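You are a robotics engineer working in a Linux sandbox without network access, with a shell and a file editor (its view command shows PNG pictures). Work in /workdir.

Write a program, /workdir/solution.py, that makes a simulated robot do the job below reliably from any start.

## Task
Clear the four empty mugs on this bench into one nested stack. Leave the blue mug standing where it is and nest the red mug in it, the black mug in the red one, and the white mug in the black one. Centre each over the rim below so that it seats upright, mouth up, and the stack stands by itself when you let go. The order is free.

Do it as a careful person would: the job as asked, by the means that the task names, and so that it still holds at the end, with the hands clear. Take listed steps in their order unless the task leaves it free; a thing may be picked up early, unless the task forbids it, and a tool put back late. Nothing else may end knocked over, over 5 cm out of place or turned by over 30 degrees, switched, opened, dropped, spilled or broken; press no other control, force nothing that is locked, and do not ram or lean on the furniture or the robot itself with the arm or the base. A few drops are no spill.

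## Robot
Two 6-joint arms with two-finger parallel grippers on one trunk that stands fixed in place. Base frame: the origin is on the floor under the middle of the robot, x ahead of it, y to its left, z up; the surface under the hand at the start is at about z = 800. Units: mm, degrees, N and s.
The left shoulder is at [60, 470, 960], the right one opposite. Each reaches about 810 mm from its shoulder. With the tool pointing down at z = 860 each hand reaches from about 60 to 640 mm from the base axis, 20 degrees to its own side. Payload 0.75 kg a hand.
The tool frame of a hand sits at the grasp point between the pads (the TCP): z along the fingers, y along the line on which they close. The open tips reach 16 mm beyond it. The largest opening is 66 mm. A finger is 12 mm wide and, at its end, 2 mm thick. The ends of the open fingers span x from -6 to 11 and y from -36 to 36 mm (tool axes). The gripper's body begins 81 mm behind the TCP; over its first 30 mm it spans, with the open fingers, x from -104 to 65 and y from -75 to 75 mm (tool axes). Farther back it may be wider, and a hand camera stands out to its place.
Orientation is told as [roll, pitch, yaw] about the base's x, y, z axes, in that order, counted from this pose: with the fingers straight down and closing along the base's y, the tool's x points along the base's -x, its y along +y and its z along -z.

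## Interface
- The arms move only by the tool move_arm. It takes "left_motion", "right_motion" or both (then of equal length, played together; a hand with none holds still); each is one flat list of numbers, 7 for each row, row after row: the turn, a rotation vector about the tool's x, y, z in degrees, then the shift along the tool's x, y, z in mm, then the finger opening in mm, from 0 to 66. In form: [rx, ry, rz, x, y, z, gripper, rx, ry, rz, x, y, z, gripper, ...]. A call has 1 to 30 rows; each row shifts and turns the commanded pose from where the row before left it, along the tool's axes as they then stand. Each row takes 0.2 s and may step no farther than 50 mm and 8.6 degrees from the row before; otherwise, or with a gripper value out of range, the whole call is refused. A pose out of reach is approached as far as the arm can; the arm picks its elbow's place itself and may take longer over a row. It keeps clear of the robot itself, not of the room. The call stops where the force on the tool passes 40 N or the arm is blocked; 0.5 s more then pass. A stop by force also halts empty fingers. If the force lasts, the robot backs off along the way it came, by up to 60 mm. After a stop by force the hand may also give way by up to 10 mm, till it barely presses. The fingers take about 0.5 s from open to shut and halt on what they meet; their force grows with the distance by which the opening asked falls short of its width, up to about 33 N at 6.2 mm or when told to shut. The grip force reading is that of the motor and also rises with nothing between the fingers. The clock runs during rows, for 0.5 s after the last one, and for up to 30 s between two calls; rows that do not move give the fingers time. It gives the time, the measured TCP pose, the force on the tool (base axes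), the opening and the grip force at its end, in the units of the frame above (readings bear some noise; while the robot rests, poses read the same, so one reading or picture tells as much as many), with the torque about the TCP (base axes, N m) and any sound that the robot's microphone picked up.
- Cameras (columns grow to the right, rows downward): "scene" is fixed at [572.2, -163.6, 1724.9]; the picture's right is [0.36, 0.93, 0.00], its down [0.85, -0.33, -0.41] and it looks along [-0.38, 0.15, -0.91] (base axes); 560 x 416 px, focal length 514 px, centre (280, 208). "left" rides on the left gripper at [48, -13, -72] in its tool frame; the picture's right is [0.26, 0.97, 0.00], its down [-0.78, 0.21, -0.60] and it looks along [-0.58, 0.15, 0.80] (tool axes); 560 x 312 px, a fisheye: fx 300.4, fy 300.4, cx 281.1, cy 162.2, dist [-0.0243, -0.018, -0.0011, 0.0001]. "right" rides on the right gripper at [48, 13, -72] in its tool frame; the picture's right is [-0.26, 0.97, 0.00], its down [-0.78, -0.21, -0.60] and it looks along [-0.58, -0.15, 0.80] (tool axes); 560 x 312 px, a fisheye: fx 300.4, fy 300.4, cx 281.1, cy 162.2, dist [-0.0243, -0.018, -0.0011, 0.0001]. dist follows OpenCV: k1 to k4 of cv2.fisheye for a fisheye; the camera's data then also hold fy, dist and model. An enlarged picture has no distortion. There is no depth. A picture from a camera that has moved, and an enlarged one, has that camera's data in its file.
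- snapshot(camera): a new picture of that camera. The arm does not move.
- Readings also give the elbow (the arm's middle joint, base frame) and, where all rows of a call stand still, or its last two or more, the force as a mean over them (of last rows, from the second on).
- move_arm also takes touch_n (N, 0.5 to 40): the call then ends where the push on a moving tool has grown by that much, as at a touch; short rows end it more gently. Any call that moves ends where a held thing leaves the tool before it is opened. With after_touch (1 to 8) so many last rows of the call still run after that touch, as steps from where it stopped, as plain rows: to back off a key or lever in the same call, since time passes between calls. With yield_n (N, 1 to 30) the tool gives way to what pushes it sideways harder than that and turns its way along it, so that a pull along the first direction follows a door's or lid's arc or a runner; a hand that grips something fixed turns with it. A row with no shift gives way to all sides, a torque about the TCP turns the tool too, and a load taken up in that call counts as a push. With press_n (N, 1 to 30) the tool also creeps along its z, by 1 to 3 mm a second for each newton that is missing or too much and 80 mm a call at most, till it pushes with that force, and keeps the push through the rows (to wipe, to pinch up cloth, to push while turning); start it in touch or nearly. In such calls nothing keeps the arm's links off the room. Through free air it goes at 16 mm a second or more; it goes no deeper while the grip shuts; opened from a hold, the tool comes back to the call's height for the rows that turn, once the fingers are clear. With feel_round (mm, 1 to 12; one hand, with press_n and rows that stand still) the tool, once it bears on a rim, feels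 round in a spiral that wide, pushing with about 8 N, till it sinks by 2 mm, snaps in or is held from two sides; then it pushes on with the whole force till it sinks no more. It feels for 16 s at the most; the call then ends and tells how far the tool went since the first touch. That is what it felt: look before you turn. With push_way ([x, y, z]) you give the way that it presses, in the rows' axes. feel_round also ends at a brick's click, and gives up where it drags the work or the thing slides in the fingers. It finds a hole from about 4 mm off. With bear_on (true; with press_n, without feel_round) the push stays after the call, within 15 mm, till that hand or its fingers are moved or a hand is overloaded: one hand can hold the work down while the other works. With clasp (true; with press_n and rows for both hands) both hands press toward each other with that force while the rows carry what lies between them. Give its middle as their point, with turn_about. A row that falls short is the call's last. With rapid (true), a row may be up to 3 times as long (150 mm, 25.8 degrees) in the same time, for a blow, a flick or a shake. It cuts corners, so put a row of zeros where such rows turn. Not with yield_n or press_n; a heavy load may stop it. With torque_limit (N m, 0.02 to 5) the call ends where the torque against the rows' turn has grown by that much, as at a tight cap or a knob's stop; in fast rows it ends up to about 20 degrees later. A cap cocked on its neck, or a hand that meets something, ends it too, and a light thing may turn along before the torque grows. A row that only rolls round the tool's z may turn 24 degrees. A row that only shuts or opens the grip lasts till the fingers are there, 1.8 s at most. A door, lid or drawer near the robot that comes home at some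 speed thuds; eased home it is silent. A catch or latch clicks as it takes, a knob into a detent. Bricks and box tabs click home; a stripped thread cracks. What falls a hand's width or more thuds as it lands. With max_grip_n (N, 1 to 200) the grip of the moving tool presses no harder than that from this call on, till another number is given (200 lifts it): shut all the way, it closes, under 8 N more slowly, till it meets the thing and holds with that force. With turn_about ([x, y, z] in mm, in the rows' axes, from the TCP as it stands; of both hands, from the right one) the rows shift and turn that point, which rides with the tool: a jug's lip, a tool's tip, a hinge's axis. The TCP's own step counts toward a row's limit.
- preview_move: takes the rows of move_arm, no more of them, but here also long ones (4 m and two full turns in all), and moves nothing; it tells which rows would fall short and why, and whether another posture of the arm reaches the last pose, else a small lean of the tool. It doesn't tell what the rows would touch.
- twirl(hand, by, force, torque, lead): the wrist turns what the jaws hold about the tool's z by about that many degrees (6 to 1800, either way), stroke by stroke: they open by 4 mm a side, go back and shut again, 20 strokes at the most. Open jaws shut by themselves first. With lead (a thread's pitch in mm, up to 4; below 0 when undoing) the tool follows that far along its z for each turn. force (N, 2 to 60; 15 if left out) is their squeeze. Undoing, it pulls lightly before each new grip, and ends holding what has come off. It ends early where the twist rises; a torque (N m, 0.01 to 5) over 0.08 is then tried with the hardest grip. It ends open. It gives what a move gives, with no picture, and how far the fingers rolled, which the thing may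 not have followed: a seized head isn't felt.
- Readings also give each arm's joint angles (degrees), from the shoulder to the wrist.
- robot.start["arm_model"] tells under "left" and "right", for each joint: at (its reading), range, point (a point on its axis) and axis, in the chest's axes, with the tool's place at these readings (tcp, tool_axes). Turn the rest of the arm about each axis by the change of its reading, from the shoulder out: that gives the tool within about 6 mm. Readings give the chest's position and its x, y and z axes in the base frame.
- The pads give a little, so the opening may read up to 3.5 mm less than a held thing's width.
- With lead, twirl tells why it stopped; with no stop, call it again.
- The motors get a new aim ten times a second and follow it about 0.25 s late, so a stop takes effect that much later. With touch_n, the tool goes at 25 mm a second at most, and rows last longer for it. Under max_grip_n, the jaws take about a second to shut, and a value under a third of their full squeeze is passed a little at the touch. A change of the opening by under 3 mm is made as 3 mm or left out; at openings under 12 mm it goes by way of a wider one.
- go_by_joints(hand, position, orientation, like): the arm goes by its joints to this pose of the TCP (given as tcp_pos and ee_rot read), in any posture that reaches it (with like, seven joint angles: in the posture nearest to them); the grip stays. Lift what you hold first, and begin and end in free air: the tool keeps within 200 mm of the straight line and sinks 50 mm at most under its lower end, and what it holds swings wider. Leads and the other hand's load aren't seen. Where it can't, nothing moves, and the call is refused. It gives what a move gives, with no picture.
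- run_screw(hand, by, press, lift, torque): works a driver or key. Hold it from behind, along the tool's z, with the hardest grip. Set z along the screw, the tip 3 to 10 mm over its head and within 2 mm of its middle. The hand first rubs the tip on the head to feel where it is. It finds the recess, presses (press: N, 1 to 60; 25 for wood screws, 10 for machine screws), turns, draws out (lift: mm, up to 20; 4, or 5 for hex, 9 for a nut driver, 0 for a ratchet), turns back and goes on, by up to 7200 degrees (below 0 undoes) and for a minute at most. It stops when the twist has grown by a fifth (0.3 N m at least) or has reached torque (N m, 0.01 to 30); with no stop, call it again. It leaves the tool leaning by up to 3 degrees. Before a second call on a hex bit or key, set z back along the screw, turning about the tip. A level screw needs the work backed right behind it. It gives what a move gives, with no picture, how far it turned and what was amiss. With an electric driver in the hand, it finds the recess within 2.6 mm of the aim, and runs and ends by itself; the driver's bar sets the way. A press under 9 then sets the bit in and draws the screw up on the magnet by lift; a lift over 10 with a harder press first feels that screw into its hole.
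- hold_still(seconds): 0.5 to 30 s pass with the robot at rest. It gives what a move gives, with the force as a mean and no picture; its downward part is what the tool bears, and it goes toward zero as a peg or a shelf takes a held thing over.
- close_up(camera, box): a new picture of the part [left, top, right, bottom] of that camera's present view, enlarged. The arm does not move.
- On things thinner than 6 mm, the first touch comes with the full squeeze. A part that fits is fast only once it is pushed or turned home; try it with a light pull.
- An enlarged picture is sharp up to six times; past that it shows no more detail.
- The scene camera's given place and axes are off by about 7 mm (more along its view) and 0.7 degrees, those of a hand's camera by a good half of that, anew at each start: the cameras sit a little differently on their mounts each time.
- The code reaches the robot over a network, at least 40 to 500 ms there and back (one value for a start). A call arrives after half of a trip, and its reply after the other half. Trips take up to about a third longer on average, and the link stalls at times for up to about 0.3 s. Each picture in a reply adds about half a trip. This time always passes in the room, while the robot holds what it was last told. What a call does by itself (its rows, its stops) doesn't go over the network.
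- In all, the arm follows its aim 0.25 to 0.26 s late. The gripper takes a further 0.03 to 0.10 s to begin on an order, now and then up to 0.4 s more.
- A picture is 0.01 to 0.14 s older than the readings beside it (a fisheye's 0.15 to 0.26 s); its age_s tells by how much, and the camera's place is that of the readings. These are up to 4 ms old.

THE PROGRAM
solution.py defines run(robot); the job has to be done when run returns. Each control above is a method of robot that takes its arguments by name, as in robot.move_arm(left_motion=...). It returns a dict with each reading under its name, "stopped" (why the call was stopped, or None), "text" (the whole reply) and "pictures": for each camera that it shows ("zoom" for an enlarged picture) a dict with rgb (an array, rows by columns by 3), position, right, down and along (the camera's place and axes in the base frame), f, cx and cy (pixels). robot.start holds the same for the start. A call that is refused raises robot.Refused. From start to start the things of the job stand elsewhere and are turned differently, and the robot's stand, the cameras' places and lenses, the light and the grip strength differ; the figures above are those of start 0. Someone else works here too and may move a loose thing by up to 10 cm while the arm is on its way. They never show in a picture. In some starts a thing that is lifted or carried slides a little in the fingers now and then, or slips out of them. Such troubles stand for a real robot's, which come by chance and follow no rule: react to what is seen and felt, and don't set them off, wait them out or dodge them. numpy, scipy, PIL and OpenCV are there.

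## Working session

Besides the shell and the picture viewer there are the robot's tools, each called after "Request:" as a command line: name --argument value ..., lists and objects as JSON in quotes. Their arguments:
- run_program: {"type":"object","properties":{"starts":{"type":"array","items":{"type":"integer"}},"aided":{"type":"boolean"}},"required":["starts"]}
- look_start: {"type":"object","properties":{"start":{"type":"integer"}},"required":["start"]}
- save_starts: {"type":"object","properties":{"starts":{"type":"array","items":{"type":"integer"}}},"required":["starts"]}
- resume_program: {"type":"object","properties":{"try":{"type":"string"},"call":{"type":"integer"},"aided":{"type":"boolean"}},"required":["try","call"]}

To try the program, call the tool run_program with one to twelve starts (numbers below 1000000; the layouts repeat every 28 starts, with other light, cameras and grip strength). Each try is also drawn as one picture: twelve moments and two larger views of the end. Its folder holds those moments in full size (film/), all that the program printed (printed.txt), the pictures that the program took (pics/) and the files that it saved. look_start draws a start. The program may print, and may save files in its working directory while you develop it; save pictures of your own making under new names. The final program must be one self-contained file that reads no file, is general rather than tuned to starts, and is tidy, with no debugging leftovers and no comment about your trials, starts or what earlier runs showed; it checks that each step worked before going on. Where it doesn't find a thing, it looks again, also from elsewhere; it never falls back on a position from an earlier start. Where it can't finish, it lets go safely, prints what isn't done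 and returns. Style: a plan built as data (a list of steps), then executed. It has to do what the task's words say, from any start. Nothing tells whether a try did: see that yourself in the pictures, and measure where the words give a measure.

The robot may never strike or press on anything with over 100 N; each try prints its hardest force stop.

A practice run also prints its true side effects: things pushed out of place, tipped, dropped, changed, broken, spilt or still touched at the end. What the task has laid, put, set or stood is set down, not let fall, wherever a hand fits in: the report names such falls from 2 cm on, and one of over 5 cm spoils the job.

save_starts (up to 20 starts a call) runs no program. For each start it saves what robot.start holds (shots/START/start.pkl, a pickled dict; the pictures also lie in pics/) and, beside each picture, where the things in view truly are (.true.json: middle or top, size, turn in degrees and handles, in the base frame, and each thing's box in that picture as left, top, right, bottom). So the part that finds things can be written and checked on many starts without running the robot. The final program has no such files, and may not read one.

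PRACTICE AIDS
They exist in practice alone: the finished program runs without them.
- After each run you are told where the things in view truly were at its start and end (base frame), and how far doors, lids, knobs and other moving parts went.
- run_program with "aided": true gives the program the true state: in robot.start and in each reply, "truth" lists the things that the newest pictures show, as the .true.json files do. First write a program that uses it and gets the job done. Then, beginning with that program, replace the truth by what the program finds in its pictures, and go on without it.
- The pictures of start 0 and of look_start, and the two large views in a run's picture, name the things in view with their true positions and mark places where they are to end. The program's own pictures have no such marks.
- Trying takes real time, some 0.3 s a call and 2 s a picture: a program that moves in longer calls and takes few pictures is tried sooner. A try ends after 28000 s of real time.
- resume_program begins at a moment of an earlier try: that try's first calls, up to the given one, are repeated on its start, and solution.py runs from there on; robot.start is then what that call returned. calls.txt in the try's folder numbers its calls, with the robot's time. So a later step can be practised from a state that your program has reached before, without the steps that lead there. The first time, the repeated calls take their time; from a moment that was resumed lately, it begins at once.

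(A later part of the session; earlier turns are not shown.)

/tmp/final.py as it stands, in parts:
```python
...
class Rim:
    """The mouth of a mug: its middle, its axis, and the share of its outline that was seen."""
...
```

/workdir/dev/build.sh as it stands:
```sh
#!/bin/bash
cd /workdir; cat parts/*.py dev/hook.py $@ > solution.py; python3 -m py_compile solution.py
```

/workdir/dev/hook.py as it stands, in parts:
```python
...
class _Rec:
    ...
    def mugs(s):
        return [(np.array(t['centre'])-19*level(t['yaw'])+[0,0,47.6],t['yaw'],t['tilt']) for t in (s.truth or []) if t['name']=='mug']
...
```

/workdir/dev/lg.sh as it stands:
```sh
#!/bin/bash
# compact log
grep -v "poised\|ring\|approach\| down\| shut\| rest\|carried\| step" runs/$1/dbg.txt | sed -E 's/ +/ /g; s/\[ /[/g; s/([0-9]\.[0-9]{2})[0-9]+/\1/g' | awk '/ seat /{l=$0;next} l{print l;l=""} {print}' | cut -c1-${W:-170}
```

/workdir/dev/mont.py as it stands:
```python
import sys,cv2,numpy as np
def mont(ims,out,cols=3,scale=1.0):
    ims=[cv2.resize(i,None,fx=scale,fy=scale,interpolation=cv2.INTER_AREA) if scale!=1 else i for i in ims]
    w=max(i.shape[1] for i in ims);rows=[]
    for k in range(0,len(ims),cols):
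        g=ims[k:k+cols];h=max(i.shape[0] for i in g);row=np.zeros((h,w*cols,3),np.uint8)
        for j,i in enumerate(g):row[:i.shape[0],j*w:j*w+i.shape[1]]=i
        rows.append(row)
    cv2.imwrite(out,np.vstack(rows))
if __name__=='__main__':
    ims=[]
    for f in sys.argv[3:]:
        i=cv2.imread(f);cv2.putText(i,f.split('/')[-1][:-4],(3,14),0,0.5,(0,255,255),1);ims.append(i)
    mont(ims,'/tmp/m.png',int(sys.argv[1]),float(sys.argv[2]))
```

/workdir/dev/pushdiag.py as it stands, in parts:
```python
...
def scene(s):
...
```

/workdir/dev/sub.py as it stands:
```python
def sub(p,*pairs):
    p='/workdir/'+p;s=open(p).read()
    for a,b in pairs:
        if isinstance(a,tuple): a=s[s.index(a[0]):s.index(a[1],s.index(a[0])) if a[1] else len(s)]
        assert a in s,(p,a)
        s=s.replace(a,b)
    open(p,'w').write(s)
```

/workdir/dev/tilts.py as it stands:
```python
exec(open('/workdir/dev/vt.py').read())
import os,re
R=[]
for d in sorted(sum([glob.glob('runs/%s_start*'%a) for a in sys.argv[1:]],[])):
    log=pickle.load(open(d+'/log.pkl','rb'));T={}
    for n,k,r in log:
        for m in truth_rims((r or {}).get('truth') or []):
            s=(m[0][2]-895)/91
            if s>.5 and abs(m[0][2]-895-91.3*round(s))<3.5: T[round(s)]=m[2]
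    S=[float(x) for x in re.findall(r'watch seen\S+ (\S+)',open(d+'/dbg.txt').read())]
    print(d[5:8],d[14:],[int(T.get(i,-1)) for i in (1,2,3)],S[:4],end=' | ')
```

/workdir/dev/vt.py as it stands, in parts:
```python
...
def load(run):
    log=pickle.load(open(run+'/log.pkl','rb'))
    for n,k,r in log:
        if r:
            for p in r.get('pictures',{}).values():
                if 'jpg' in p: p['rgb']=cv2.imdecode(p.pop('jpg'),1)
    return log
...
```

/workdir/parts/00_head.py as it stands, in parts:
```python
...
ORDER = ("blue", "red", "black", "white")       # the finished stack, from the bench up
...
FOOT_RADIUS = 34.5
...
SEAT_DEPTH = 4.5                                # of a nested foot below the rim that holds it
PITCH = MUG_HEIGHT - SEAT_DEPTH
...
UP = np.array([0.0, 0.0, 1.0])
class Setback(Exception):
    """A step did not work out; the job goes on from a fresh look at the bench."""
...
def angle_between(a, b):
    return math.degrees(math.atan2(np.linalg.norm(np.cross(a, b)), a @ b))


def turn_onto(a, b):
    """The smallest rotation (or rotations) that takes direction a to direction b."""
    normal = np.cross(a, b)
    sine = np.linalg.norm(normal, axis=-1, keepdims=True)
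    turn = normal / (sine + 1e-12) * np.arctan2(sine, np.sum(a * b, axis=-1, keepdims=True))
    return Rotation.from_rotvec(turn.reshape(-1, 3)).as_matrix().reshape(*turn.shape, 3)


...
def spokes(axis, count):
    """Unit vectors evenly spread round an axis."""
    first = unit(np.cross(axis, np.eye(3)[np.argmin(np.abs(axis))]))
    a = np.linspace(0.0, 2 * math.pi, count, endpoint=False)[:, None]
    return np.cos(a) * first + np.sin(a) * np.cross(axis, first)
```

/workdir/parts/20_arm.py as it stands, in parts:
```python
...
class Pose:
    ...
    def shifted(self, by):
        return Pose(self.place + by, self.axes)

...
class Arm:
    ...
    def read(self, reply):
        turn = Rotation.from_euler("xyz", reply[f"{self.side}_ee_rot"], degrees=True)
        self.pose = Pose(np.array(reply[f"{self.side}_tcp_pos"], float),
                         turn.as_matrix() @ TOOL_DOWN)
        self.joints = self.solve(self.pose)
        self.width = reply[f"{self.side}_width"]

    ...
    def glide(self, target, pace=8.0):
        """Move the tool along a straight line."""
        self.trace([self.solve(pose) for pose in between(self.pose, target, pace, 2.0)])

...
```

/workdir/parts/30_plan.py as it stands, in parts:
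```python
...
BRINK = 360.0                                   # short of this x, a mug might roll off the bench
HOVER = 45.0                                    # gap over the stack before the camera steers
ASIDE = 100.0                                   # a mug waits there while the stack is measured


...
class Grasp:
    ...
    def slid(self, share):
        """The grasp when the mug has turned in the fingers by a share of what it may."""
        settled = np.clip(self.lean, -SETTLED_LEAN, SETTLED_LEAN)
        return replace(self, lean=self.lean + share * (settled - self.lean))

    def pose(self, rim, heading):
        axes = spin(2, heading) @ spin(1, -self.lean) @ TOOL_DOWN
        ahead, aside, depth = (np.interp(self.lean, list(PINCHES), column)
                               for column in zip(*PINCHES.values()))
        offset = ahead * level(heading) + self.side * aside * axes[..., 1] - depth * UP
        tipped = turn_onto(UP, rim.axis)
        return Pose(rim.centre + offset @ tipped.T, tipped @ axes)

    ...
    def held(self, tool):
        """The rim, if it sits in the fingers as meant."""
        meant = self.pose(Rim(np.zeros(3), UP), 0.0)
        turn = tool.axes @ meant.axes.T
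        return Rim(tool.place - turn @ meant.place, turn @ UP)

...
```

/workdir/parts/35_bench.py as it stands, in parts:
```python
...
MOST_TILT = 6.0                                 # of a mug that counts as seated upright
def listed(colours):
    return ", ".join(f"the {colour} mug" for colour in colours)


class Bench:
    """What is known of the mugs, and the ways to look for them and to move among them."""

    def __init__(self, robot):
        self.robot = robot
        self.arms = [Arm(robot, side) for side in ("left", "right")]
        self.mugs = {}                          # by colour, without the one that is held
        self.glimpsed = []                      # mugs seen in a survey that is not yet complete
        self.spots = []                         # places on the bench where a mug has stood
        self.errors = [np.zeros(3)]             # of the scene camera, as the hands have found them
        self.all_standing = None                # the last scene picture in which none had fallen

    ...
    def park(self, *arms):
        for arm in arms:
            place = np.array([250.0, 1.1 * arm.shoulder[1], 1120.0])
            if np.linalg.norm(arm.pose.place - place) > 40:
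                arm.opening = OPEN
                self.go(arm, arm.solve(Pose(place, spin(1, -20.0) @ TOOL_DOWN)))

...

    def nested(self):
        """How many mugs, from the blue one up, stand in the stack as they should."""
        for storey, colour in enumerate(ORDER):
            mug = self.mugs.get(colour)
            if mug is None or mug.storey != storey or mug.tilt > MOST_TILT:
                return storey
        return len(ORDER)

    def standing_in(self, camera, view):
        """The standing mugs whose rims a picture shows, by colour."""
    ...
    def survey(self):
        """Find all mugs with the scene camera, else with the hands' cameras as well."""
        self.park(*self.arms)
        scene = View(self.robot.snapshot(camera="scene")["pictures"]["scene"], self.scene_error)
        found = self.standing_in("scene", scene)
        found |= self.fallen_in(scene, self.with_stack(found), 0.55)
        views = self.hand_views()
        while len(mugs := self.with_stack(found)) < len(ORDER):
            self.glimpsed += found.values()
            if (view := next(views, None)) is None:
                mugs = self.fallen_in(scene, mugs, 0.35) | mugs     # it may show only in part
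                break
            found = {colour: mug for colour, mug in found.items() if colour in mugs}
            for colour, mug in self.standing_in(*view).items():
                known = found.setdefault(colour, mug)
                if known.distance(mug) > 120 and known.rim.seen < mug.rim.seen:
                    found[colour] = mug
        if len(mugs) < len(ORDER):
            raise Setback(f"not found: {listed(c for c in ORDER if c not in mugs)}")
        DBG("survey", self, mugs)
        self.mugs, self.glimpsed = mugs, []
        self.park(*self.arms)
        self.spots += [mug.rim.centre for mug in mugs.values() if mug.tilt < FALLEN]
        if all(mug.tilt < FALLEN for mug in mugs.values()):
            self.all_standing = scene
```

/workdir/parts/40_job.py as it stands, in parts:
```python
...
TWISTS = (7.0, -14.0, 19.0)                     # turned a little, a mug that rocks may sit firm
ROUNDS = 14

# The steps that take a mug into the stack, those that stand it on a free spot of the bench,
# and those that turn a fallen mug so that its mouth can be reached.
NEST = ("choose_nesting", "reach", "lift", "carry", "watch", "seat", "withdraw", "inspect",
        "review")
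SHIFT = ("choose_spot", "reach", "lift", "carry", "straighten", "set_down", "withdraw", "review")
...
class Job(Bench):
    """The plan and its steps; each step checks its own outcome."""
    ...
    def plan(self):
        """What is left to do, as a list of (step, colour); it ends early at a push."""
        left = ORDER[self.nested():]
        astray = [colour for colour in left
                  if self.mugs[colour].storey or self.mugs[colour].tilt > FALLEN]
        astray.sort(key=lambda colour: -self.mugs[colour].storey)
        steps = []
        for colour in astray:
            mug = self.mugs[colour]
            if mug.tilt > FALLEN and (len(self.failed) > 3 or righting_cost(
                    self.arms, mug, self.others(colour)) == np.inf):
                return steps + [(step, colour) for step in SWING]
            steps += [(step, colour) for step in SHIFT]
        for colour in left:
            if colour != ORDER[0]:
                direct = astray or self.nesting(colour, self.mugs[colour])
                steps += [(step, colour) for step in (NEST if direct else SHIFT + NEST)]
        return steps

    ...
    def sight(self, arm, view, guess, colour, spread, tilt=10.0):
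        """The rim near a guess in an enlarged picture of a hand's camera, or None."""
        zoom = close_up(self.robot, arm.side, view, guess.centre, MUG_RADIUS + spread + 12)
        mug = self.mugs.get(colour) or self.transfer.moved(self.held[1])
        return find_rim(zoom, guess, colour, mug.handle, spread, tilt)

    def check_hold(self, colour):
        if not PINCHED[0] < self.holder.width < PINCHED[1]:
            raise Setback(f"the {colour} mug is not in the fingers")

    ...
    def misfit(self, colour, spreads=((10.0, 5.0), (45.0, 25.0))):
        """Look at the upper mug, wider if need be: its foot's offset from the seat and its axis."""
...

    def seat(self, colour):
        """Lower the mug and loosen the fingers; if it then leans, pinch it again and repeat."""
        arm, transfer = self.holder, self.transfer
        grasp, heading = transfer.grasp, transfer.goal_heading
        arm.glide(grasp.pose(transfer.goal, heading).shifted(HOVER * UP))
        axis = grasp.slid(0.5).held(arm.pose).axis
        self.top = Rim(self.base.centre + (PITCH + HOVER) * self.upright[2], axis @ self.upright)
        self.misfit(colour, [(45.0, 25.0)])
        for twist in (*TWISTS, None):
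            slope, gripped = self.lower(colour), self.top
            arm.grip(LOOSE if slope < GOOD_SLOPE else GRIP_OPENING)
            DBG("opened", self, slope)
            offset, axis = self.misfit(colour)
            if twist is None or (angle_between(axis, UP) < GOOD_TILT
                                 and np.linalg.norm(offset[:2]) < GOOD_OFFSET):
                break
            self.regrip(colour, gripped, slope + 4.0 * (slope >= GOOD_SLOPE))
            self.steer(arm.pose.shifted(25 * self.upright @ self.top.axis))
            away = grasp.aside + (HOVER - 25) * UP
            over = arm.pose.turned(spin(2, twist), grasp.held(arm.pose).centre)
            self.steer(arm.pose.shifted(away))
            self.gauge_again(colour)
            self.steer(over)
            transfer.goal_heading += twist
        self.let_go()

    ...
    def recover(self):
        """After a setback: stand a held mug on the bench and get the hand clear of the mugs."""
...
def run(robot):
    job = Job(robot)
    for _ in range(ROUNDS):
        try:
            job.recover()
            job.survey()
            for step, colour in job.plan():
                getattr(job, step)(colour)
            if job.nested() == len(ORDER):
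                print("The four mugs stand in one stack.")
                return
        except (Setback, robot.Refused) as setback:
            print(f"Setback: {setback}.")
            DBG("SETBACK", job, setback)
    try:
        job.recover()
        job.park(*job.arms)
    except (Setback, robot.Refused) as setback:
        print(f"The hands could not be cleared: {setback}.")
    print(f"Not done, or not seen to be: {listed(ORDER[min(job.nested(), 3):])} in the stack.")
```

```bash
cd /workdir; python3 - <<'E'
exec(open('/workdir/dev/sub.py').read())
sub('parts/30_plan.py',
('''HOVER = 45.0                                    # gap over the stack before the camera steers
''','''HOVER = 45.0                                    # gap over the stack before the camera steers
LEAST_HOVER = 32.0                              # the same for the lowest edge of a mug that slid
'''))
sub('parts/40_job.py',
('''ROUNDS = 14
''','''ROUNDS = 14                                     # fresh starts after a setback
MOST_SEARCHES = 3                               # in a row, for a mug that is not found
'''),
('''NEST = ("choose_nesting", "reach", "lift", "carry", "watch", "seat", "withdraw", "inspect",
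        "review")''','''NEST = ("choose_nesting", "reach", "lift", "carry", "watch", "hover", "seat", "withdraw",
        "inspect", "review")'''),
('''    def seat(self, colour):
        """Lower the mug and loosen the fingers; if it then leans, pinch it again and repeat."""
        arm, transfer = self.holder, self.transfer
        grasp, heading = transfer.grasp, transfer.goal_heading
        arm.glide(grasp.pose(transfer.goal, heading).shifted(HOVER * UP))
        axis = grasp.slid(0.5).held(arm.pose).axis
        self.top = Rim(self.base.centre + (PITCH + HOVER) * self.upright[2], axis @ self.upright)
        self.misfit(colour, [(45.0, 25.0)])
        for twist''','''    def hover(self, colour):
        """Bring the mug over the stack, higher if it hangs low in the fingers or is not seen."""
        arm, transfer, grasp = self.holder, self.transfer, self.transfer.grasp
        over = grasp.pose(transfer.goal, transfer.goal_heading).shifted(HOVER * UP)
        self.top = Rim(self.base.centre + (PITCH + HOVER) * self.upright[2],
                       grasp.slid(0.5).held(over).axis @ self.upright)
        waiting = Rim(self.top.centre + grasp.aside @ self.upright, self.top.axis)
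        gap = HOVER / 2
        if rim := self.sight(self.watcher, self.watch_view, waiting, colour, 45.0, 25.0):
            sole = rim.foot + FOOT_RADIUS * spokes(rim.axis, 12)
            gap = (np.min((sole - self.base.centre) @ self.base.axis) + SEAT_DEPTH
                   + over.place[2] - arm.pose.place[2])
        DBG("hover", self, rim and round(rim.seen, 2), round(gap))
        if gap < LEAST_HOVER:
            over = over.shifted(min(LEAST_HOVER - gap, 25.0) * UP)
            arm.glide(over.shifted(grasp.aside))
        arm.glide(over)
        self.check_hold(colour)
        self.misfit(colour, [(45.0, 25.0)])

    def seat(self, colour):
        """Lower the mug and loosen the fingers; if it then leans, pinch it again and repeat."""
        arm, transfer, grasp = self.holder, self.transfer, self.transfer.grasp
        for twist'''),
('''    job = Job(robot)
    for _ in range(ROUNDS):
        try:
            job.recover()
            job.survey()
            for step, colour in job.plan():
                getattr(job, step)(colour)
            if job.nested() == len(ORDER):
                print("The four mugs stand in one stack.")
                return
        except (Setback, robot.Refused) as setback:
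            print(f"Setback: {setback}.")
            DBG("SETBACK", job, setback)
    try:
        job.recover()
        job.park(*job.arms)
    except (Setback, robot.Refused) as setback:
        print(f"The hands could not be cleared: {setback}.")
    print(f"Not done, or not seen to be: {listed(ORDER[min(job.nested(), 3):])} in the stack.")''',
'''    job = Job(robot)
    for done in range(ROUNDS + 3):              # the last rounds only serve to clear the hands
        try:
            job.recover()
            job.survey()
            if done >= ROUNDS:
                break
            for step, colour in job.plan():
                getattr(job, step)(colour)
            if not job.lacking:
                break
        except (Setback, robot.Refused) as setback:
            print(f"Setback: {setback}.")
            DBG("SETBACK", job, setback)
            if job.vain_searches == MOST_SEARCHES:
                break
    if job.held:
        print(f"The {job.held[0]} mug could not be set down.")
    if job.lacking:
        print(f"Not done: at the last look the stack lacked {listed(job.lacking)}.")
    else:
        print("The four mugs stand in one stack.")'''))
sub('parts/35_bench.py',
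('''    return ", ".join(f"the {colour} mug" for colour in colours)
''','''    return ", ".join(f"the {colour} mug" for colour in colours)


def nested(mugs):
    """How many mugs, from the blue one up, stand in the stack as they should."""
    for storey, colour in enumerate(ORDER):
        mug = mugs.get(colour)
        if mug is None or mug.storey != storey or mug.tilt > MOST_TILT:
            return storey
    return len(ORDER)
'''),
('''    def nested(self):
        """How many mugs, from the blue one up, stand in the stack as they should."""
        for storey, colour in enumerate(ORDER):
            mug = self.mugs.get(colour)
            if mug is None or mug.storey != storey or mug.tilt > MOST_TILT:
                return storey
        return len(ORDER)

''',''),
('''        self.spots = []  ''','''        self.lacking = ORDER                    # not seen in the stack in the last survey
        self.vain_searches = 0                  # surveys in a row that have missed a mug
        self.spots = []  '''),
('''        if len(mugs) < len(ORDER):
            raise Setback(f"not found: {listed(c for c in ORDER if c not in mugs)}")
        DBG("survey", self, mugs)
        self.mugs, self.glimpsed = mugs, []
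''','''        self.lacking = ORDER[nested(mugs):]
        if len(mugs) < len(ORDER):
            self.vain_searches += 1
            raise Setback(f"not found: {listed(c for c in ORDER if c not in mugs)}")
        DBG("survey", self, mugs)
        self.mugs, self.glimpsed, self.vain_searches = mugs, [], 0
'''))
s=open('parts/40_job.py').read().replace('self.nested()','nested(self.mugs)');open('parts/40_job.py','w').write(s)
E
grep -n "nested" parts/*.py dev/*.py | grep -v final_v; awk 'length>100' parts/*.py; cat dev/final.sh
```

```text
parts/00_head.py:36:SEAT_DEPTH = 4.5                                # of a nested foot below the rim that holds it
parts/35_bench.py:13:def nested(mugs):
parts/35_bench.py:170:        self.lacking = ORDER[nested(mugs):]
parts/40_job.py:6:GOOD_TILT = 3.0                                 # a nested mug that leans more is seated anew
parts/40_job.py:34:        left = ORDER[nested(self.mugs):]
parts/40_job.py:68:            if k < max(nested(self.mugs), 1):
parts/40_job.py:198:        if nested(self.mugs) != ORDER.index(colour) or any(
parts/40_job.py:200:                for name in ORDER[nested(self.mugs):]):
dev/t8.py:22:    while job.nested()<4:
#!/bin/bash
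cd /workdir; cat parts/*.py | grep -v '^ *DBG(' | sed -e :a -e '/^\n*$/{$d;N;ba' -e '}' > ${1:-solution.py}; python3 -m py_compile ${1:-solution.py}
```

```bash
cd /workdir; ls runs/038_start221/pics | grep scene | head -12; python3 - <<'E'
import glob,cv2,numpy as np
f=sorted(glob.glob('runs/038_start221/pics/*scene.png'))
a,b=cv2.imread(f[3]),cv2.imread(f[4]);print(f[3],f[4])
cv2.imwrite('/tmp/m.png',cv2.resize(np.hstack([a,b]),None,fx=1.25,fy=1.25))
E
```

```text
000_scene.json
000_scene.png
004_scene.json
004_scene.png
052_scene.json
052_scene.png
1081_scene.json
1081_scene.png
108_scene.json
108_scene.png
1187_scene.json
1187_scene.png
runs/038_start221/pics/1081_scene.png runs/038_start221/pics/108_scene.png
```

View /tmp/m.png

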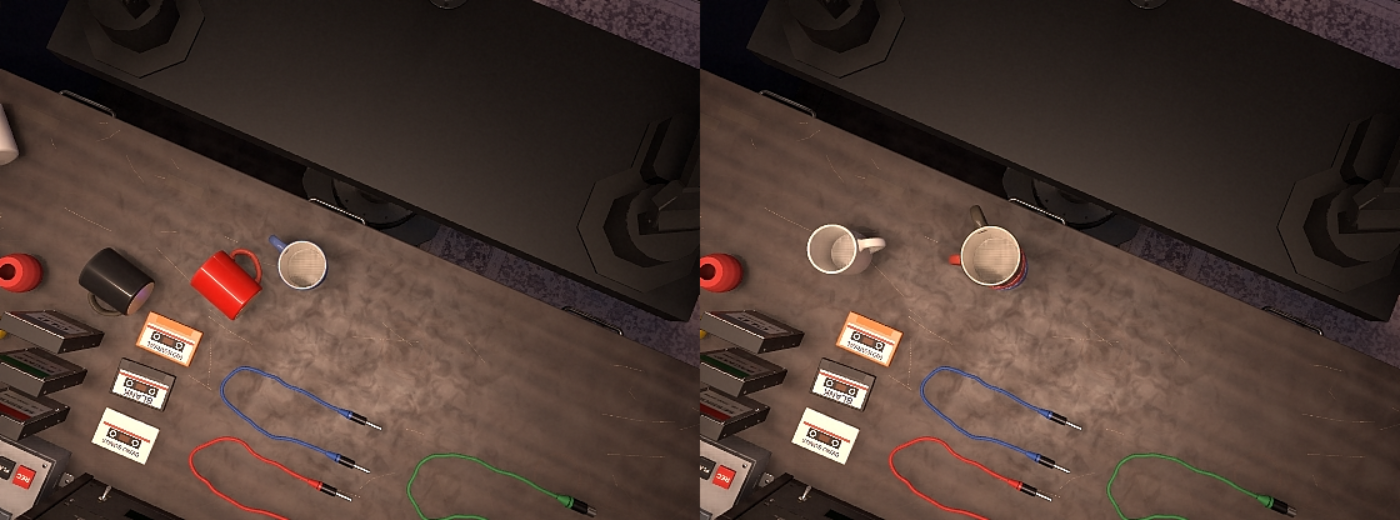

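```bash
cd /workdir; cat > dev/slides.py <<'E'
exec(open('/workdir/dev/vt.py').read())
import os
n=0;ev=[];T=0
for d in sorted(glob.glob('runs/0[23][0-9]_start*')):
    if int(d[5:8])<27 or not os.path.exists(d+'/log.pkl'): continue
    L=pickle.load(open(d+'/log.pkl','rb'));ch=[l.split('choose')[1].split() for l in open(d+'/dbg.txt') if ' choose ' in l];c=-1;prev=None
    for i,(nm,k,r) in enumerate(L):
        if nm=='note:choose': c+=1;prev=None;on=True;first=True
        if r and 'left_tcp_pos' in r: last=r
        if nm=='note:opened': on=False
        if nm=='note:seat' and on:
            s=ch[c][0];P=np.array(last[s+'_tcp_pos']);A=Rotation.from_euler('xyz',last[s+'_ee_rot'],degrees=True).as_matrix()
            U=turn_onto(k['base'][1],UP);top=U@(k['top'][0]-k['base'][0])
            cur=(top-P,A.T@k['axis'],k['off'][2],last['time_s'])
            n+=first;first=False
            if prev:
                T+=cur[3]-prev[3]
                dz=(cur[0]-prev[0])[2];da=angle_between(cur[1],prev[1])
                if cur[2]>7 and (dz<-7 or da>5): ev.append((d[5:],ch[c][1],round(dz,1),round(da,1),round(prev[2]),round(cur[2])))
            prev=cur
print(n,'nestings',T/n,'s each');[print(e) for e in ev]
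D=pickle.load(open('/tmp/wait.pkl','rb'))
for d in sorted(D,key=lambda d:-d['drop'])[:14]: print(d['run'],round(d['drop']),d['lean'],round(d['z']),round(angle_between(d['axis'],UP)),d['w'])
print(np.percentile([d['w'] for d in D],[0,10,50,90,100]))
E
python3 dev/slides.py
```

```text
140 nestings 11.08500000000001 s each
('027_start15', '45.0', np.float64(-5.1), 6.1, 46, 23)
('027_start27', '45.0', np.float64(-4.2), 5.0, 41, 26)
('037_start144', '45.0', np.float64(-3.9), 8.1, 55, 19)
028_start102 31 45.0 1076 5 4.6
034_start125 29 25.0 986 11 4.4
028_start104 28 35.0 1166 7 3.6
028_start103 28 35.0 1076 8 3.4
027_start22 27 35.0 1166 3 3.5
029_start105 22 35.0 986 3 3.6
029_start106 21 25.0 1076 6 4.9
032_start114 17 45.0 1076 10 3.9
028_start105 17 35.0 986 5 4.6
034_start130 15 45.0 1076 9 6.4
030_start108 14 45.0 1076 10 4.9
029_start105 13 45.0 1166 7 3.8
034_start130 12 35.0 986 5 7.1
028_start102 12 35.0 986 5 5.4
[3.4 4.2 5.7 8.1 8.9]
```

```bash
cd /workdir; sh dev/build.sh
```

```text
(no output)
```

Request:
run_program --starts '[221,102,125,104,22,201]' --aided true

```text
start 221: the program ran to its end; ended at 264 s after 163 calls; force stops 0; side effects: none; picture: runs/039_start221/film.png
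truly, at the start (base frame, mm): mug middle [339.0, 228.0, 847.0], turned -147.0 degrees; mug middle [344.0, -48.0, 847.0], turned -107.0 degrees; mug middle [472.0, -39.0, 847.0], turned -117.0 degrees; mug middle [424.0, -278.0, 847.0], turned 125.0 degrees; blue second plug middle [552.0, 158.0, 807.0], turned 0.0 degrees; rehearsal cassette middle [557.0, -200.0, 805.0], turned -89.0 degrees; session bench purple drawer middle [406.0, -30.0, 678.0], slid to 0.0 (shut 0.0, open 340.0); blue patch lead middle [590.0, 13.0, 804.0]
truly, at the end (base frame, mm): mug middle [355.0, -48.0, 938.0], turned -70.0 degrees; mug middle [344.0, -48.0, 847.0], turned -107.0 degrees; mug middle [337.0, -45.0, 1030.0], turned -140.0 degrees; mug middle [333.0, -40.0, 1122.0], turned -164.0 degrees; red foam windscreen middle [552.0, -475.0, 835.0]; green preamp end plug middle [537.0, 552.0, 810.0], turned 0.0 degrees
truly, parts that move: session bench purple drawer slides from 0 (shut) to 340 (open) mm: 0 at the start, 0 to 0 on the way, 0 at the end; session bench black drawer slides from 0 (shut) to 340 (open) mm: 0 at the start, 0 to 0 on the way, 0 at the end; headphone amplifier power switch turns from 0 (shut) to 50 (open) degrees: -0 at the start, -0 to -0 on the way, -0 at the end; preamp power switch turns from 0 (shut) to 50 (open) degrees: -0 at the start, -0 to -0 on the way, -0 at the end; lead tester power switch turns from 0 (shut) to 50 (open) degrees: -0 at the start, -0 to -0 on the way, -0 at the end; lead tester test button slides from 0 (shut) to 3 (open) mm: -0 at the start, -0 to -0 on the way, -0 at the end; session bench grey drawer slides from 0 (shut) to 340 (open) mm: 0 at the start, 0 to 0 on the way, 0 at the end; television remote mute button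 slides from 0 (shut) to 3 (open) mm: -0 at the start, -0 to -0 on the way, -0 at the end
The four mugs stand in one stack.

start 102: the program ran to its end; ended at 302 s after 168 calls; force stops 0; side effects: none; picture: runs/039_start102/film.png
truly, at the start (base frame, mm): mug middle [297.0, 82.0, 847.0], turned 173.0 degrees; mug middle [356.0, -66.0, 847.0], turned -80.0 degrees; mug middle [476.0, 6.0, 847.0], turned -84.0 degrees; mug middle [354.0, -235.0, 847.0], turned 154.0 degrees; rehearsal cassette middle [557.0, -200.0, 805.0], turned -89.0 degrees; blue second plug middle [552.0, 158.0, 807.0], turned 0.0 degrees; old drive middle [607.0, -360.0, 873.0], turned -90.0 degrees; blue patch lead middle [590.0, 13.0, 804.0]; blank cassette middle [647.0, -210.0, 805.0], turned -86.0 degrees; session bench purple drawer middle [406.0, -30.0, 678.0], slid to 0.0 (shut 0.0, open 340.0); blue first plug middle [627.0, 168.0, 807.0], turned 0.0 degrees
truly, at the end (base frame, mm): mug middle [340.0, -36.0, 939.0], turned 136.0 degrees; mug middle [356.0, -66.0, 847.0], turned -80.0 degrees; mug middle [368.0, -58.0, 1030.0], turned -37.0 degrees; mug middle [356.0, -31.0, 1122.0], turned 80.0 degrees; red foam windscreen middle [552.0, -475.0, 835.0]; green preamp end plug middle [537.0, 552.0, 810.0], turned 0.0 degrees
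truly, parts that move: session bench purple drawer slides from 0 (shut) to 340 (open) mm: 0 at the start, 0 to 0 on the way, 0 at the end; television remote mute button slides from 0 (shut) to 3 (open) mm: -0 at the start, -0 to -0 on the way, -0 at the end; lead tester test button slides from 0 (shut) to 3 (open) mm: -0 at the start, -0 to -0 on the way, -0 at the end; cassette play key slides from 0 (shut) to 3 (open) mm: -0 at the start, -0 to -0 on the way, -0 at the end
The four mugs stand in one stack.

start 125: the program ran to its end; ended at 249 s after 164 calls; force stops 0; side effects: none; picture: runs/039_start125/film.png
truly, at the start (base frame, mm): mug middle [430.0, 219.0, 847.0], turned 141.0 degrees; mug middle [320.0, -28.0, 847.0], turned 15.0 degrees; mug middle [475.0, -12.0, 847.0], turned -75.0 degrees; mug middle [276.0, -183.0, 847.0], turned 109.0 degrees; blue second plug middle [552.0, 208.0, 807.0], turned 0.0 degrees; rehearsal cassette middle [557.0, -150.0, 805.0], turned -89.0 degrees; blue patch lead middle [590.0, 63.0, 804.0]; blue first plug middle [627.0, 218.0, 807.0], turned 0.0 degrees; session bench purple drawer middle [406.0, 20.0, 678.0], slid to 0.0 (shut 0.0, open 340.0); old drive middle [607.0, -310.0, 873.0], turned -90.0 degrees
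truly, at the end (base frame, mm): mug middle [285.0, -34.0, 938.0], turned -180.0 degrees; mug middle [320.0, -28.0, 847.0], turned 15.0 degrees; mug middle [301.0, -55.0, 1030.0], turned -91.0 degrees; mug middle [316.0, -29.0, 1122.0], turned 31.0 degrees; red foam windscreen middle [552.0, -425.0, 835.0]
truly, parts that move: session bench purple drawer slides from 0 (shut) to 340 (open) mm: 0 at the start, 0 to 0 on the way, 0 at the end; television remote mute button slides from 0 (shut) to 3 (open) mm: -0 at the start, -0 to -0 on the way, -0 at the end; headphone amplifier power switch turns from 0 (shut) to 50 (open) degrees: -0 at the start, -0 to -0 on the way, -0 at the end; lead tester test button slides from 0 (shut) to 3 (open) mm: -0 at the start, -0 to -0 on the way, -0 at the end; session bench black drawer slides from 0 (shut) to 340 (open) mm: 0 at the start, 0 to 0 on the way, 0 at the end; lead tester power switch turns from 0 (shut) to 50 (open) degrees: -0 at the start, -0 to -0 on the way, -0 at the end; session bench grey drawer slides from 0 (shut) to 340 (open) mm: 0 at the start, 0 to 0 on the way, 0 at the end
The four mugs stand in one stack.

start 104: the program ran to its end; ended at 374 s after 206 calls; force stops 0; side effects: none; picture: runs/039_start104/film.png
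truly, at the start (base frame, mm): mug middle [384.0, 92.0, 847.0], turned -13.0 degrees; mug middle [286.0, -72.0, 847.0], turned 175.0 degrees; mug middle [475.0, -93.0, 847.0], turned 88.0 degrees; mug middle [366.0, -243.0, 847.0], turned 147.0 degrees; blue second plug middle [552.0, 108.0, 807.0], turned 0.0 degrees; rehearsal cassette middle [557.0, -250.0, 805.0], turned -89.0 degrees; blue patch lead middle [590.0, -37.0, 804.0]; blue first plug middle [627.0, 118.0, 807.0], turned 0.0 degrees; session bench purple drawer middle [406.0, -80.0, 678.0], slid to 0.0 (shut 0.0, open 340.0)
truly, at the end (base frame, mm): mug middle [311.0, -91.0, 939.0], turned -68.0 degrees; mug middle [286.0, -72.0, 847.0], turned 175.0 degrees; mug middle [299.0, -56.0, 1030.0], turned 107.0 degrees; mug middle [304.0, -53.0, 1121.0], turned 91.0 degrees; red foam windscreen middle [552.0, -525.0, 835.0]; old drive middle [607.0, -410.0, 873.0], turned -90.0 degrees
truly, parts that move: session bench purple drawer slides from 0 (shut) to 340 (open) mm: 0 at the start, 0 to 0 on the way, 0 at the end; session bench black drawer slides from 0 (shut) to 340 (open) mm: 0 at the start, 0 to 0 on the way, 0 at the end; lead tester power switch turns from 0 (shut) to 50 (open) degrees: -0 at the start, -0 to -0 on the way, -0 at the end; lead tester test button slides from 0 (shut) to 3 (open) mm: -0 at the start, -0 to -0 on the way, -0 at the end; cassette record key slides from 0 (shut) to 3 (open) mm: -0 at the start, -0 to -0 on the way, -0 at the end
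The four mugs stand in one stack.

start 22: the program ran to its end; ended at 328 s after 199 calls; force stops 0; side effects: none; picture: runs/039_start22/film.png
truly, at the start (base frame, mm): mug middle [335.0, 197.0, 847.0], turned 43.0 degrees; mug middle [295.0, -56.0, 847.0], turned -123.0 degrees; mug middle [442.0, -70.0, 847.0], turned 55.0 degrees; mug middle [434.0, -308.0, 847.0], turned -133.0 degrees; rehearsal cassette middle [557.0, -200.0, 805.0], turned -89.0 degrees; blue second plug middle [552.0, 158.0, 807.0], turned 0.0 degrees; old drive middle [607.0, -360.0, 873.0], turned -90.0 degrees; blue patch lead middle [590.0, 13.0, 804.0]; blank cassette middle [647.0, -210.0, 805.0], turned -86.0 degrees; session bench purple drawer middle [406.0, -30.0, 678.0], slid to 0.0 (shut 0.0, open 340.0)
truly, at the end (base frame, mm): mug middle [289.0, -32.0, 939.0], turned 150.0 degrees; mug middle [295.0, -56.0, 847.0], turned -123.0 degrees; mug middle [321.0, -40.0, 1031.0], turned 3.0 degrees; mug middle [299.0, -61.0, 1121.0], turned -99.0 degrees; red foam windscreen middle [552.0, -475.0, 835.0]
truly, parts that move: session bench purple drawer slides from 0 (shut) to 340 (open) mm: 0 at the start, 0 to 0 on the way, 0 at the end; session bench black drawer slides from 0 (shut) to 340 (open) mm: 0 at the start, 0 to 0 on the way, 0 at the end; lead tester power switch turns from 0 (shut) to 50 (open) degrees: -0 at the start, -0 to -0 on the way, -0 at the end; television remote mute button slides from 0 (shut) to 3 (open) mm: -0 at the start, -0 to -0 on the way, -0 at the end
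Setback: the right arm was stopped (stopped in row 8 (right hand): the held thing left the tool; the commanded pose is now the measured one).
The four mugs stand in one stack.

start 201: the program ran to its end; ended at 302 s after 194 calls; force stops 0; side effects: none; picture: runs/039_start201/film.png
truly, at the start (base frame, mm): mug middle [345.0, 146.0, 847.0], turned -144.0 degrees; mug middle [339.0, 4.0, 847.0], turned -11.0 degrees; mug middle [512.0, -29.0, 847.0], turned -81.0 degrees; mug middle [365.0, -180.0, 847.0], turned -54.0 degrees; blue second plug middle [602.0, 108.0, 807.0], turned 0.0 degrees; session bench purple drawer middle [456.0, -80.0, 678.0], slid to 0.0 (shut 0.0, open 340.0)
truly, at the end (base frame, mm): mug middle [327.0, -10.0, 939.0], turned -70.0 degrees; mug middle [339.0, 4.0, 847.0], turned -11.0 degrees; mug middle [326.0, -12.0, 1030.0], turned -74.0 degrees; mug middle [330.0, -11.0, 1122.0], turned -53.0 degrees
truly, parts that move: session bench purple drawer slides from 0 (shut) to 340 (open) mm: 0 at the start, 0 to 0 on the way, 0 at the end; session bench black drawer slides from 0 (shut) to 340 (open) mm: 0 at the start, 0 to 0 on the way, 0 at the end; lead tester test button slides from 0 (shut) to 3 (open) mm: -0 at the start, -0 to -0 on the way, -0 at the end
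The four mugs stand in one stack.
```

```bash
cd /workdir; for r in runs/039_*; do echo $r; grep -A1 " hover " $r/dbg.txt | grep -v "^--" | sed -E 's/ +/ /g; s/tcp.*//' | paste - - | cut -c1-130; done; python3 dev/tilts.py 039; W=150 sh dev/lg.sh 039_start104 | grep -v survey
```

```text
runs/039_start102
 29 60.5 hover 0.75 29 	 32 68.5 seat off [ 4.9 3.1 31.2] tilt [-2.8 -4.8] seen0.81 
 89 157.3 hover None 22 	 92 165.4 seat off [22.7 2.1 36.5] tilt [-6. -1.8] seen0.62 
137 246.4 hover 0.81 42 	139 255.4 seat off [ 3.2 7.2 41.4] tilt [ 0.4 -2.1] seen0.79 
runs/039_start104
 26 61.8 hover 0.74 47 	 28 69.0 seat off [ 4. -16.3 44.7] tilt [-2. 4.2] seen0.77 
 98 188.1 hover 0.74 40 	100 195.4 seat off [ 5.7 5. 35. ] tilt [-2.8 -1.2] seen0.75 
153 287.9 hover 0.83 40 	155 296.1 seat off [-0.2 9.7 41. ] tilt [-2.1 -3.4] seen0.85 
runs/039_start125
 30 54.6 hover 0.78 38 	 32 59.7 seat off [12.4 -4.5 39.3] tilt [-2.9 -0.1] seen0.78 
 85 131.3 hover 0.76 40 	 87 136.3 seat off [ 1.7 1.9 39.2] tilt [-1. -1.4] seen0.80 
134 205.6 hover 0.82 37 	136 211.9 seat off [ 2.8 1.3 36.6] tilt [-2.6 0.2] seen0.85 
runs/039_start201
 32 56.6 hover 0.58 38 	 34 62.0 seat off [11.8 18.4 35.8] tilt [-1.1 -4. ] seen0.76 
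 87 135.6 hover 0.8 38 	 89 141.0 seat off [ 9.9 -0.2 34.3] tilt [-3.2 -0.9] seen0.80 
166 261.0 hover 0.86 35 	168 267.1 seat off [ 7.9 18.8 37.1] tilt [-3.1 -8.2] seen0.79 
runs/039_start22
 27 60.5 hover 0.75 40 	 29 66.5 seat off [ 6. -32.2 45.8] tilt [-11.6 8.1] seen0.76 
 80 145.1 hover 0.56 38 	 82 151.0 seat off [12.5 8.9 38.9] tilt [-7.2 -3. ] seen0.79 
165 274.3 hover 0.89 39 	167 281.2 seat off [-2.4 7.9 36.4] tilt [ 1. -0.2] seen0.86 
runs/039_start221
 28 54.0 hover 0.72 38 	 30 59.4 seat off [ 4.9 -8.5 37.3] tilt [-3.8 3.6] seen0.75 
 69 121.8 hover 0.54 32 	 71 127.4 seat off [17.1 16.9 34.8] tilt [-9. -6.5] seen0.81 
116 193.5 hover 0.83 40 	118 200.4 seat off [18.6 15.1 45.7] tilt [-10.3 -6.9] seen0.83 
039 102 [0, 0, 1] [0.99, 0.99, 0.99] | 039 104 [0, 1, 2] [0.99, 0.99, 1.0, 0.99] | 039 125 [2, 1, 0] [1.0, 0.98, 0.98] | 039 201 [1, 1, 1] [0.83, 1.0, 0.99, 0.97] | 039 22 [1, 2, 2] [1.0, 1.0, 0.97] | 039 221 [2, 1, 0] [1.0, 0.97, 0.96, 0.97] |  7 8.5 choose left 35.0 1 20.0 -50.0 goal [303.1 -79.8 985.5] cost8.2
 18 45.1 lifted tcp [359. 131.6 911.5] w7.0 F[0. 0. -13.]
 25 61.8 watch seen0.99 0.99 [306.1 -79.8 891.3] [306.1 -79.7 891.2] [-0.5 1.3] [-0.5 1.3]
 26 61.8 hover 0.74 47 tcp [335.6 43.2 1015.2] w6.5 F[-7. 11. -5.]
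 35 78.4 seat off [-0.4 -1.1 0.6] tilt [0.5 0.5] seen0.81 tcp [334.3 -51.4 974.7] w5.5 F[2. -3. 5.] T:(304 -74 987 t1) (304 -74 895 t1)
 36 80.9 opened 0 tcp [334.9 -51.8 973.2] w16.3 F[4. -7. 5.]
 41 85.6 seat off [-3. 3.2 -0.3] tilt [4. -3.3] seen0.78 tcp [337.2 -53.7 969.3] w16.3 F[-10. 21. -5.] 
 46 97.0 watch seen0.99 0.99 [306.1 -79.9 891.5] [306.1 -79.8 891.3] [-0.5 1.3] [-0.5 1.3]
 54 111.1 seat off [0.1 0.8 -0.1] tilt [-0. 0.] seen0.78 tcp [331.7 -47.6 971.4] w5.5 F[2. -5. 8.] T:(303 -73 986 t0) (304 -74 895 t0)
 55 113.4 opened 0 tcp [332.2 -46.9 969. ] w16.3 F[-8. 18. -5.]
 59 118.8 seat off [-0.6 1.3 -0.6] tilt [-0.3 0.3] seen0.99 tcp [331.2 -47.7 1034.5] w30.2 F[-10. 22. -9.] 
 79 133.3 choose right 15.0 -1 10.0 30.0 goal [302.4 -77. 1076. ] cost7.7
 90 171.3 lifted tcp [484.5 -145.9 916. ] w4.6 F[2. 2. -10.]
 97 188.1 watch seen1.00 1.00 [306.1 -62.1 978.1] [306.1 -62.1 978. ] [-2.2 -2.3] [-2.2 -2.3]
 98 188.1 hover 0.74 40 tcp [325.3 -210. 1113.6] w3.6 F[6. 6. -0.]
111 208.9 seat off [1.1 0.1 2.3] tilt [-0.2 -0.2] seen0.72 tcp [326.2 -104.1 1066.8] w3.6 F[11. 18. 5.] T:(303 -73 986 t0) (304 -75 1077 t1)
112 211.6 opened 0 tcp [325.7 -104.4 1069.9] w15.6 F[7. 13. 4.]
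116 217.0 seat off [1.4 0.5 2.1] tilt [-0.2 0.2] seen0.96 tcp [325.3 -105.2 1133.9] w29.8 F[-10. -14. -12.] 
135 230.5 choose right 35.0 -1 100.0 50.0 goal [301.6 -73.6 1166.5] cost8.7
145 270.0 lifted tcp [412.2 -243.9 909.5] w7.4 F[0. 1. -12.]
152 287.9 watch seen1.00 0.99 [311.4 -69.3 1068.9] [311.4 -69.4 1068.7] [-4.2 -0.8] [-4.2 -0.9]
153 287.9 hover 0.83 40 tcp [335.4 -192.9 1198.2] w7.0 F[-5. -4. -8.]
182 330.5 seat off [-0.8 1.1 2.4] tilt [0. -0.3] seen0.85 tcp [333.9 -92.7 1161.5] w6.7 F[6. 9. -0.] T:(303 -73 986 t0) (302 -72 1169 t0)
183 333.2 opened 0 tcp [333. -94.3 1164.9] w15.8 F[0. 2. -6.]
187 338.7 seat off [0.2 1.6 1.6] tilt [1.1 0.2] seen0.99 tcp [332.9 -96.1 1227.5] w29.8 F[-10. -14. -16.] 
```

```bash
cd /workdir; cat > dev/giveuphook.py <<'E'
# practice only: forces the two ways of giving up
_run2=_run
def _run(robot):
    global ROUNDS
    if abs(robot.start['left_tcp_pos'][0]-286.1)<0.5:
        s=Bench.standing_in
        Bench.standing_in=lambda self,*a:{c:m for c,m in s(self,*a).items() if c!='white'}
    else:
        ROUNDS=1
        seat=Job.seat
        def bad(self,colour):
            if colour=='black': raise Setback('forced')
            seat(self,colour)
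        Job.seat=bad
    _run2(robot)
E
sh dev/build.sh dev/giveuphook.py
```

```text
(no output)
```

Request:
run_program --starts '[0,1]' --aided true

```text
start 0: the program ran to its end; ended at 211 s after 205 calls; force stops 0; side effects: none; picture: runs/040_start0/film.png
truly, at the start (base frame, mm): mug middle [371.0, 93.0, 847.0], turned 118.0 degrees; mug middle [321.0, -98.0, 847.0], turned -125.0 degrees; mug middle [473.0, -83.0, 847.0], turned 122.0 degrees; mug middle [302.0, -249.0, 847.0], turned 161.0 degrees; blue second plug middle [552.0, 108.0, 807.0], turned 0.0 degrees; rehearsal cassette middle [557.0, -250.0, 805.0], turned -89.0 degrees; blue patch lead middle [590.0, -37.0, 804.0]; session bench purple drawer middle [406.0, -80.0, 678.0], slid to 0.0 (shut 0.0, open 340.0); old drive middle [607.0, -410.0, 873.0], turned -90.0 degrees; blue first plug middle [627.0, 118.0, 807.0], turned 0.0 degrees
truly, at the end (base frame, mm): mug middle [371.0, 93.0, 847.0], turned 118.0 degrees; mug middle [321.0, -98.0, 847.0], turned -125.0 degrees; mug middle [473.0, -83.0, 847.0], turned 122.0 degrees; mug middle [302.0, -249.0, 847.0], turned 161.0 degrees; red foam windscreen middle [552.0, -525.0, 835.0]; green preamp end plug middle [537.0, 502.0, 810.0], turned 0.0 degrees; old drive middle [607.0, -410.0, 873.0], turned -90.0 degrees
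truly, parts that move: session bench purple drawer slides from 0 (shut) to 340 (open) mm: 0 at the start, 0 to 0 on the way, 0 at the end
Setback: not found: the white mug.
Setback: not found: the white mug.
Setback: not found: the white mug.
Not done: at the last look the stack lacked the red mug, the black mug, the white mug.

start 1: the program ran to its end; ended at 210 s after 102 calls; force stops 0; side effects: none; picture: runs/040_start1/film.png
truly, at the start (base frame, mm): mug middle [375.0, 177.0, 847.0], turned -125.0 degrees; mug middle [352.0, -11.0, 847.0], turned -79.0 degrees; mug middle [506.0, 57.0, 847.0], turned -89.0 degrees; mug middle [374.0, -148.0, 847.0], turned 10.0 degrees; blue second plug middle [602.0, 208.0, 807.0], turned 0.0 degrees; rehearsal cassette middle [607.0, -150.0, 805.0], turned -89.0 degrees; session bench purple drawer middle [456.0, 20.0, 678.0], slid to 0.0 (shut 0.0, open 340.0)
truly, at the end (base frame, mm): mug middle [359.0, -8.0, 939.0], turned -57.0 degrees; mug middle [352.0, -11.0, 847.0], turned -79.0 degrees; mug middle [506.0, 54.0, 847.0], turned -94.0 degrees; mug middle [374.0, -148.0, 847.0], turned 10.0 degrees
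truly, parts that move: session bench purple drawer slides from 0 (shut) to 340 (open) mm: 0 at the start, 0 to 0 on the way, 0 at the end; session bench black drawer slides from 0 (shut) to 340 (open) mm: 0 at the start, 0 to 0 on the way, 0 at the end; lead tester test button slides from 0 (shut) to 3 (open) mm: -0 at the start, -0 to -0 on the way, -0 at the end
Setback: forced.
Not done: at the last look the stack lacked the black mug, the white mug.
```

```bash
cd /workdir; sh dev/final.sh; cp solution.py dev/final_v3.py; grep -c DBG solution.py; awk 'length>100' solution.py; python3 -m pyflakes solution.py 2>&1 | head; cat dev/axes.py
```

```text
0
python3.13: No module named pyflakes
import sys,numpy as np
# per line: start, then x y z yaw for red, blue, black, white
for l in sys.stdin:
    v=list(map(float,l.split()));m=np.array(v[1:]).reshape(4,4)[[1,0,2,3]];a=m[:,:2]-19*np.c_[np.cos(np.radians(m[:,3])),np.sin(np.radians(m[:,3]))]
    print(int(v[0]),'step off',np.linalg.norm(np.diff(a,axis=0),axis=1).round(1),'dz',np.diff(m[:,2]))
```

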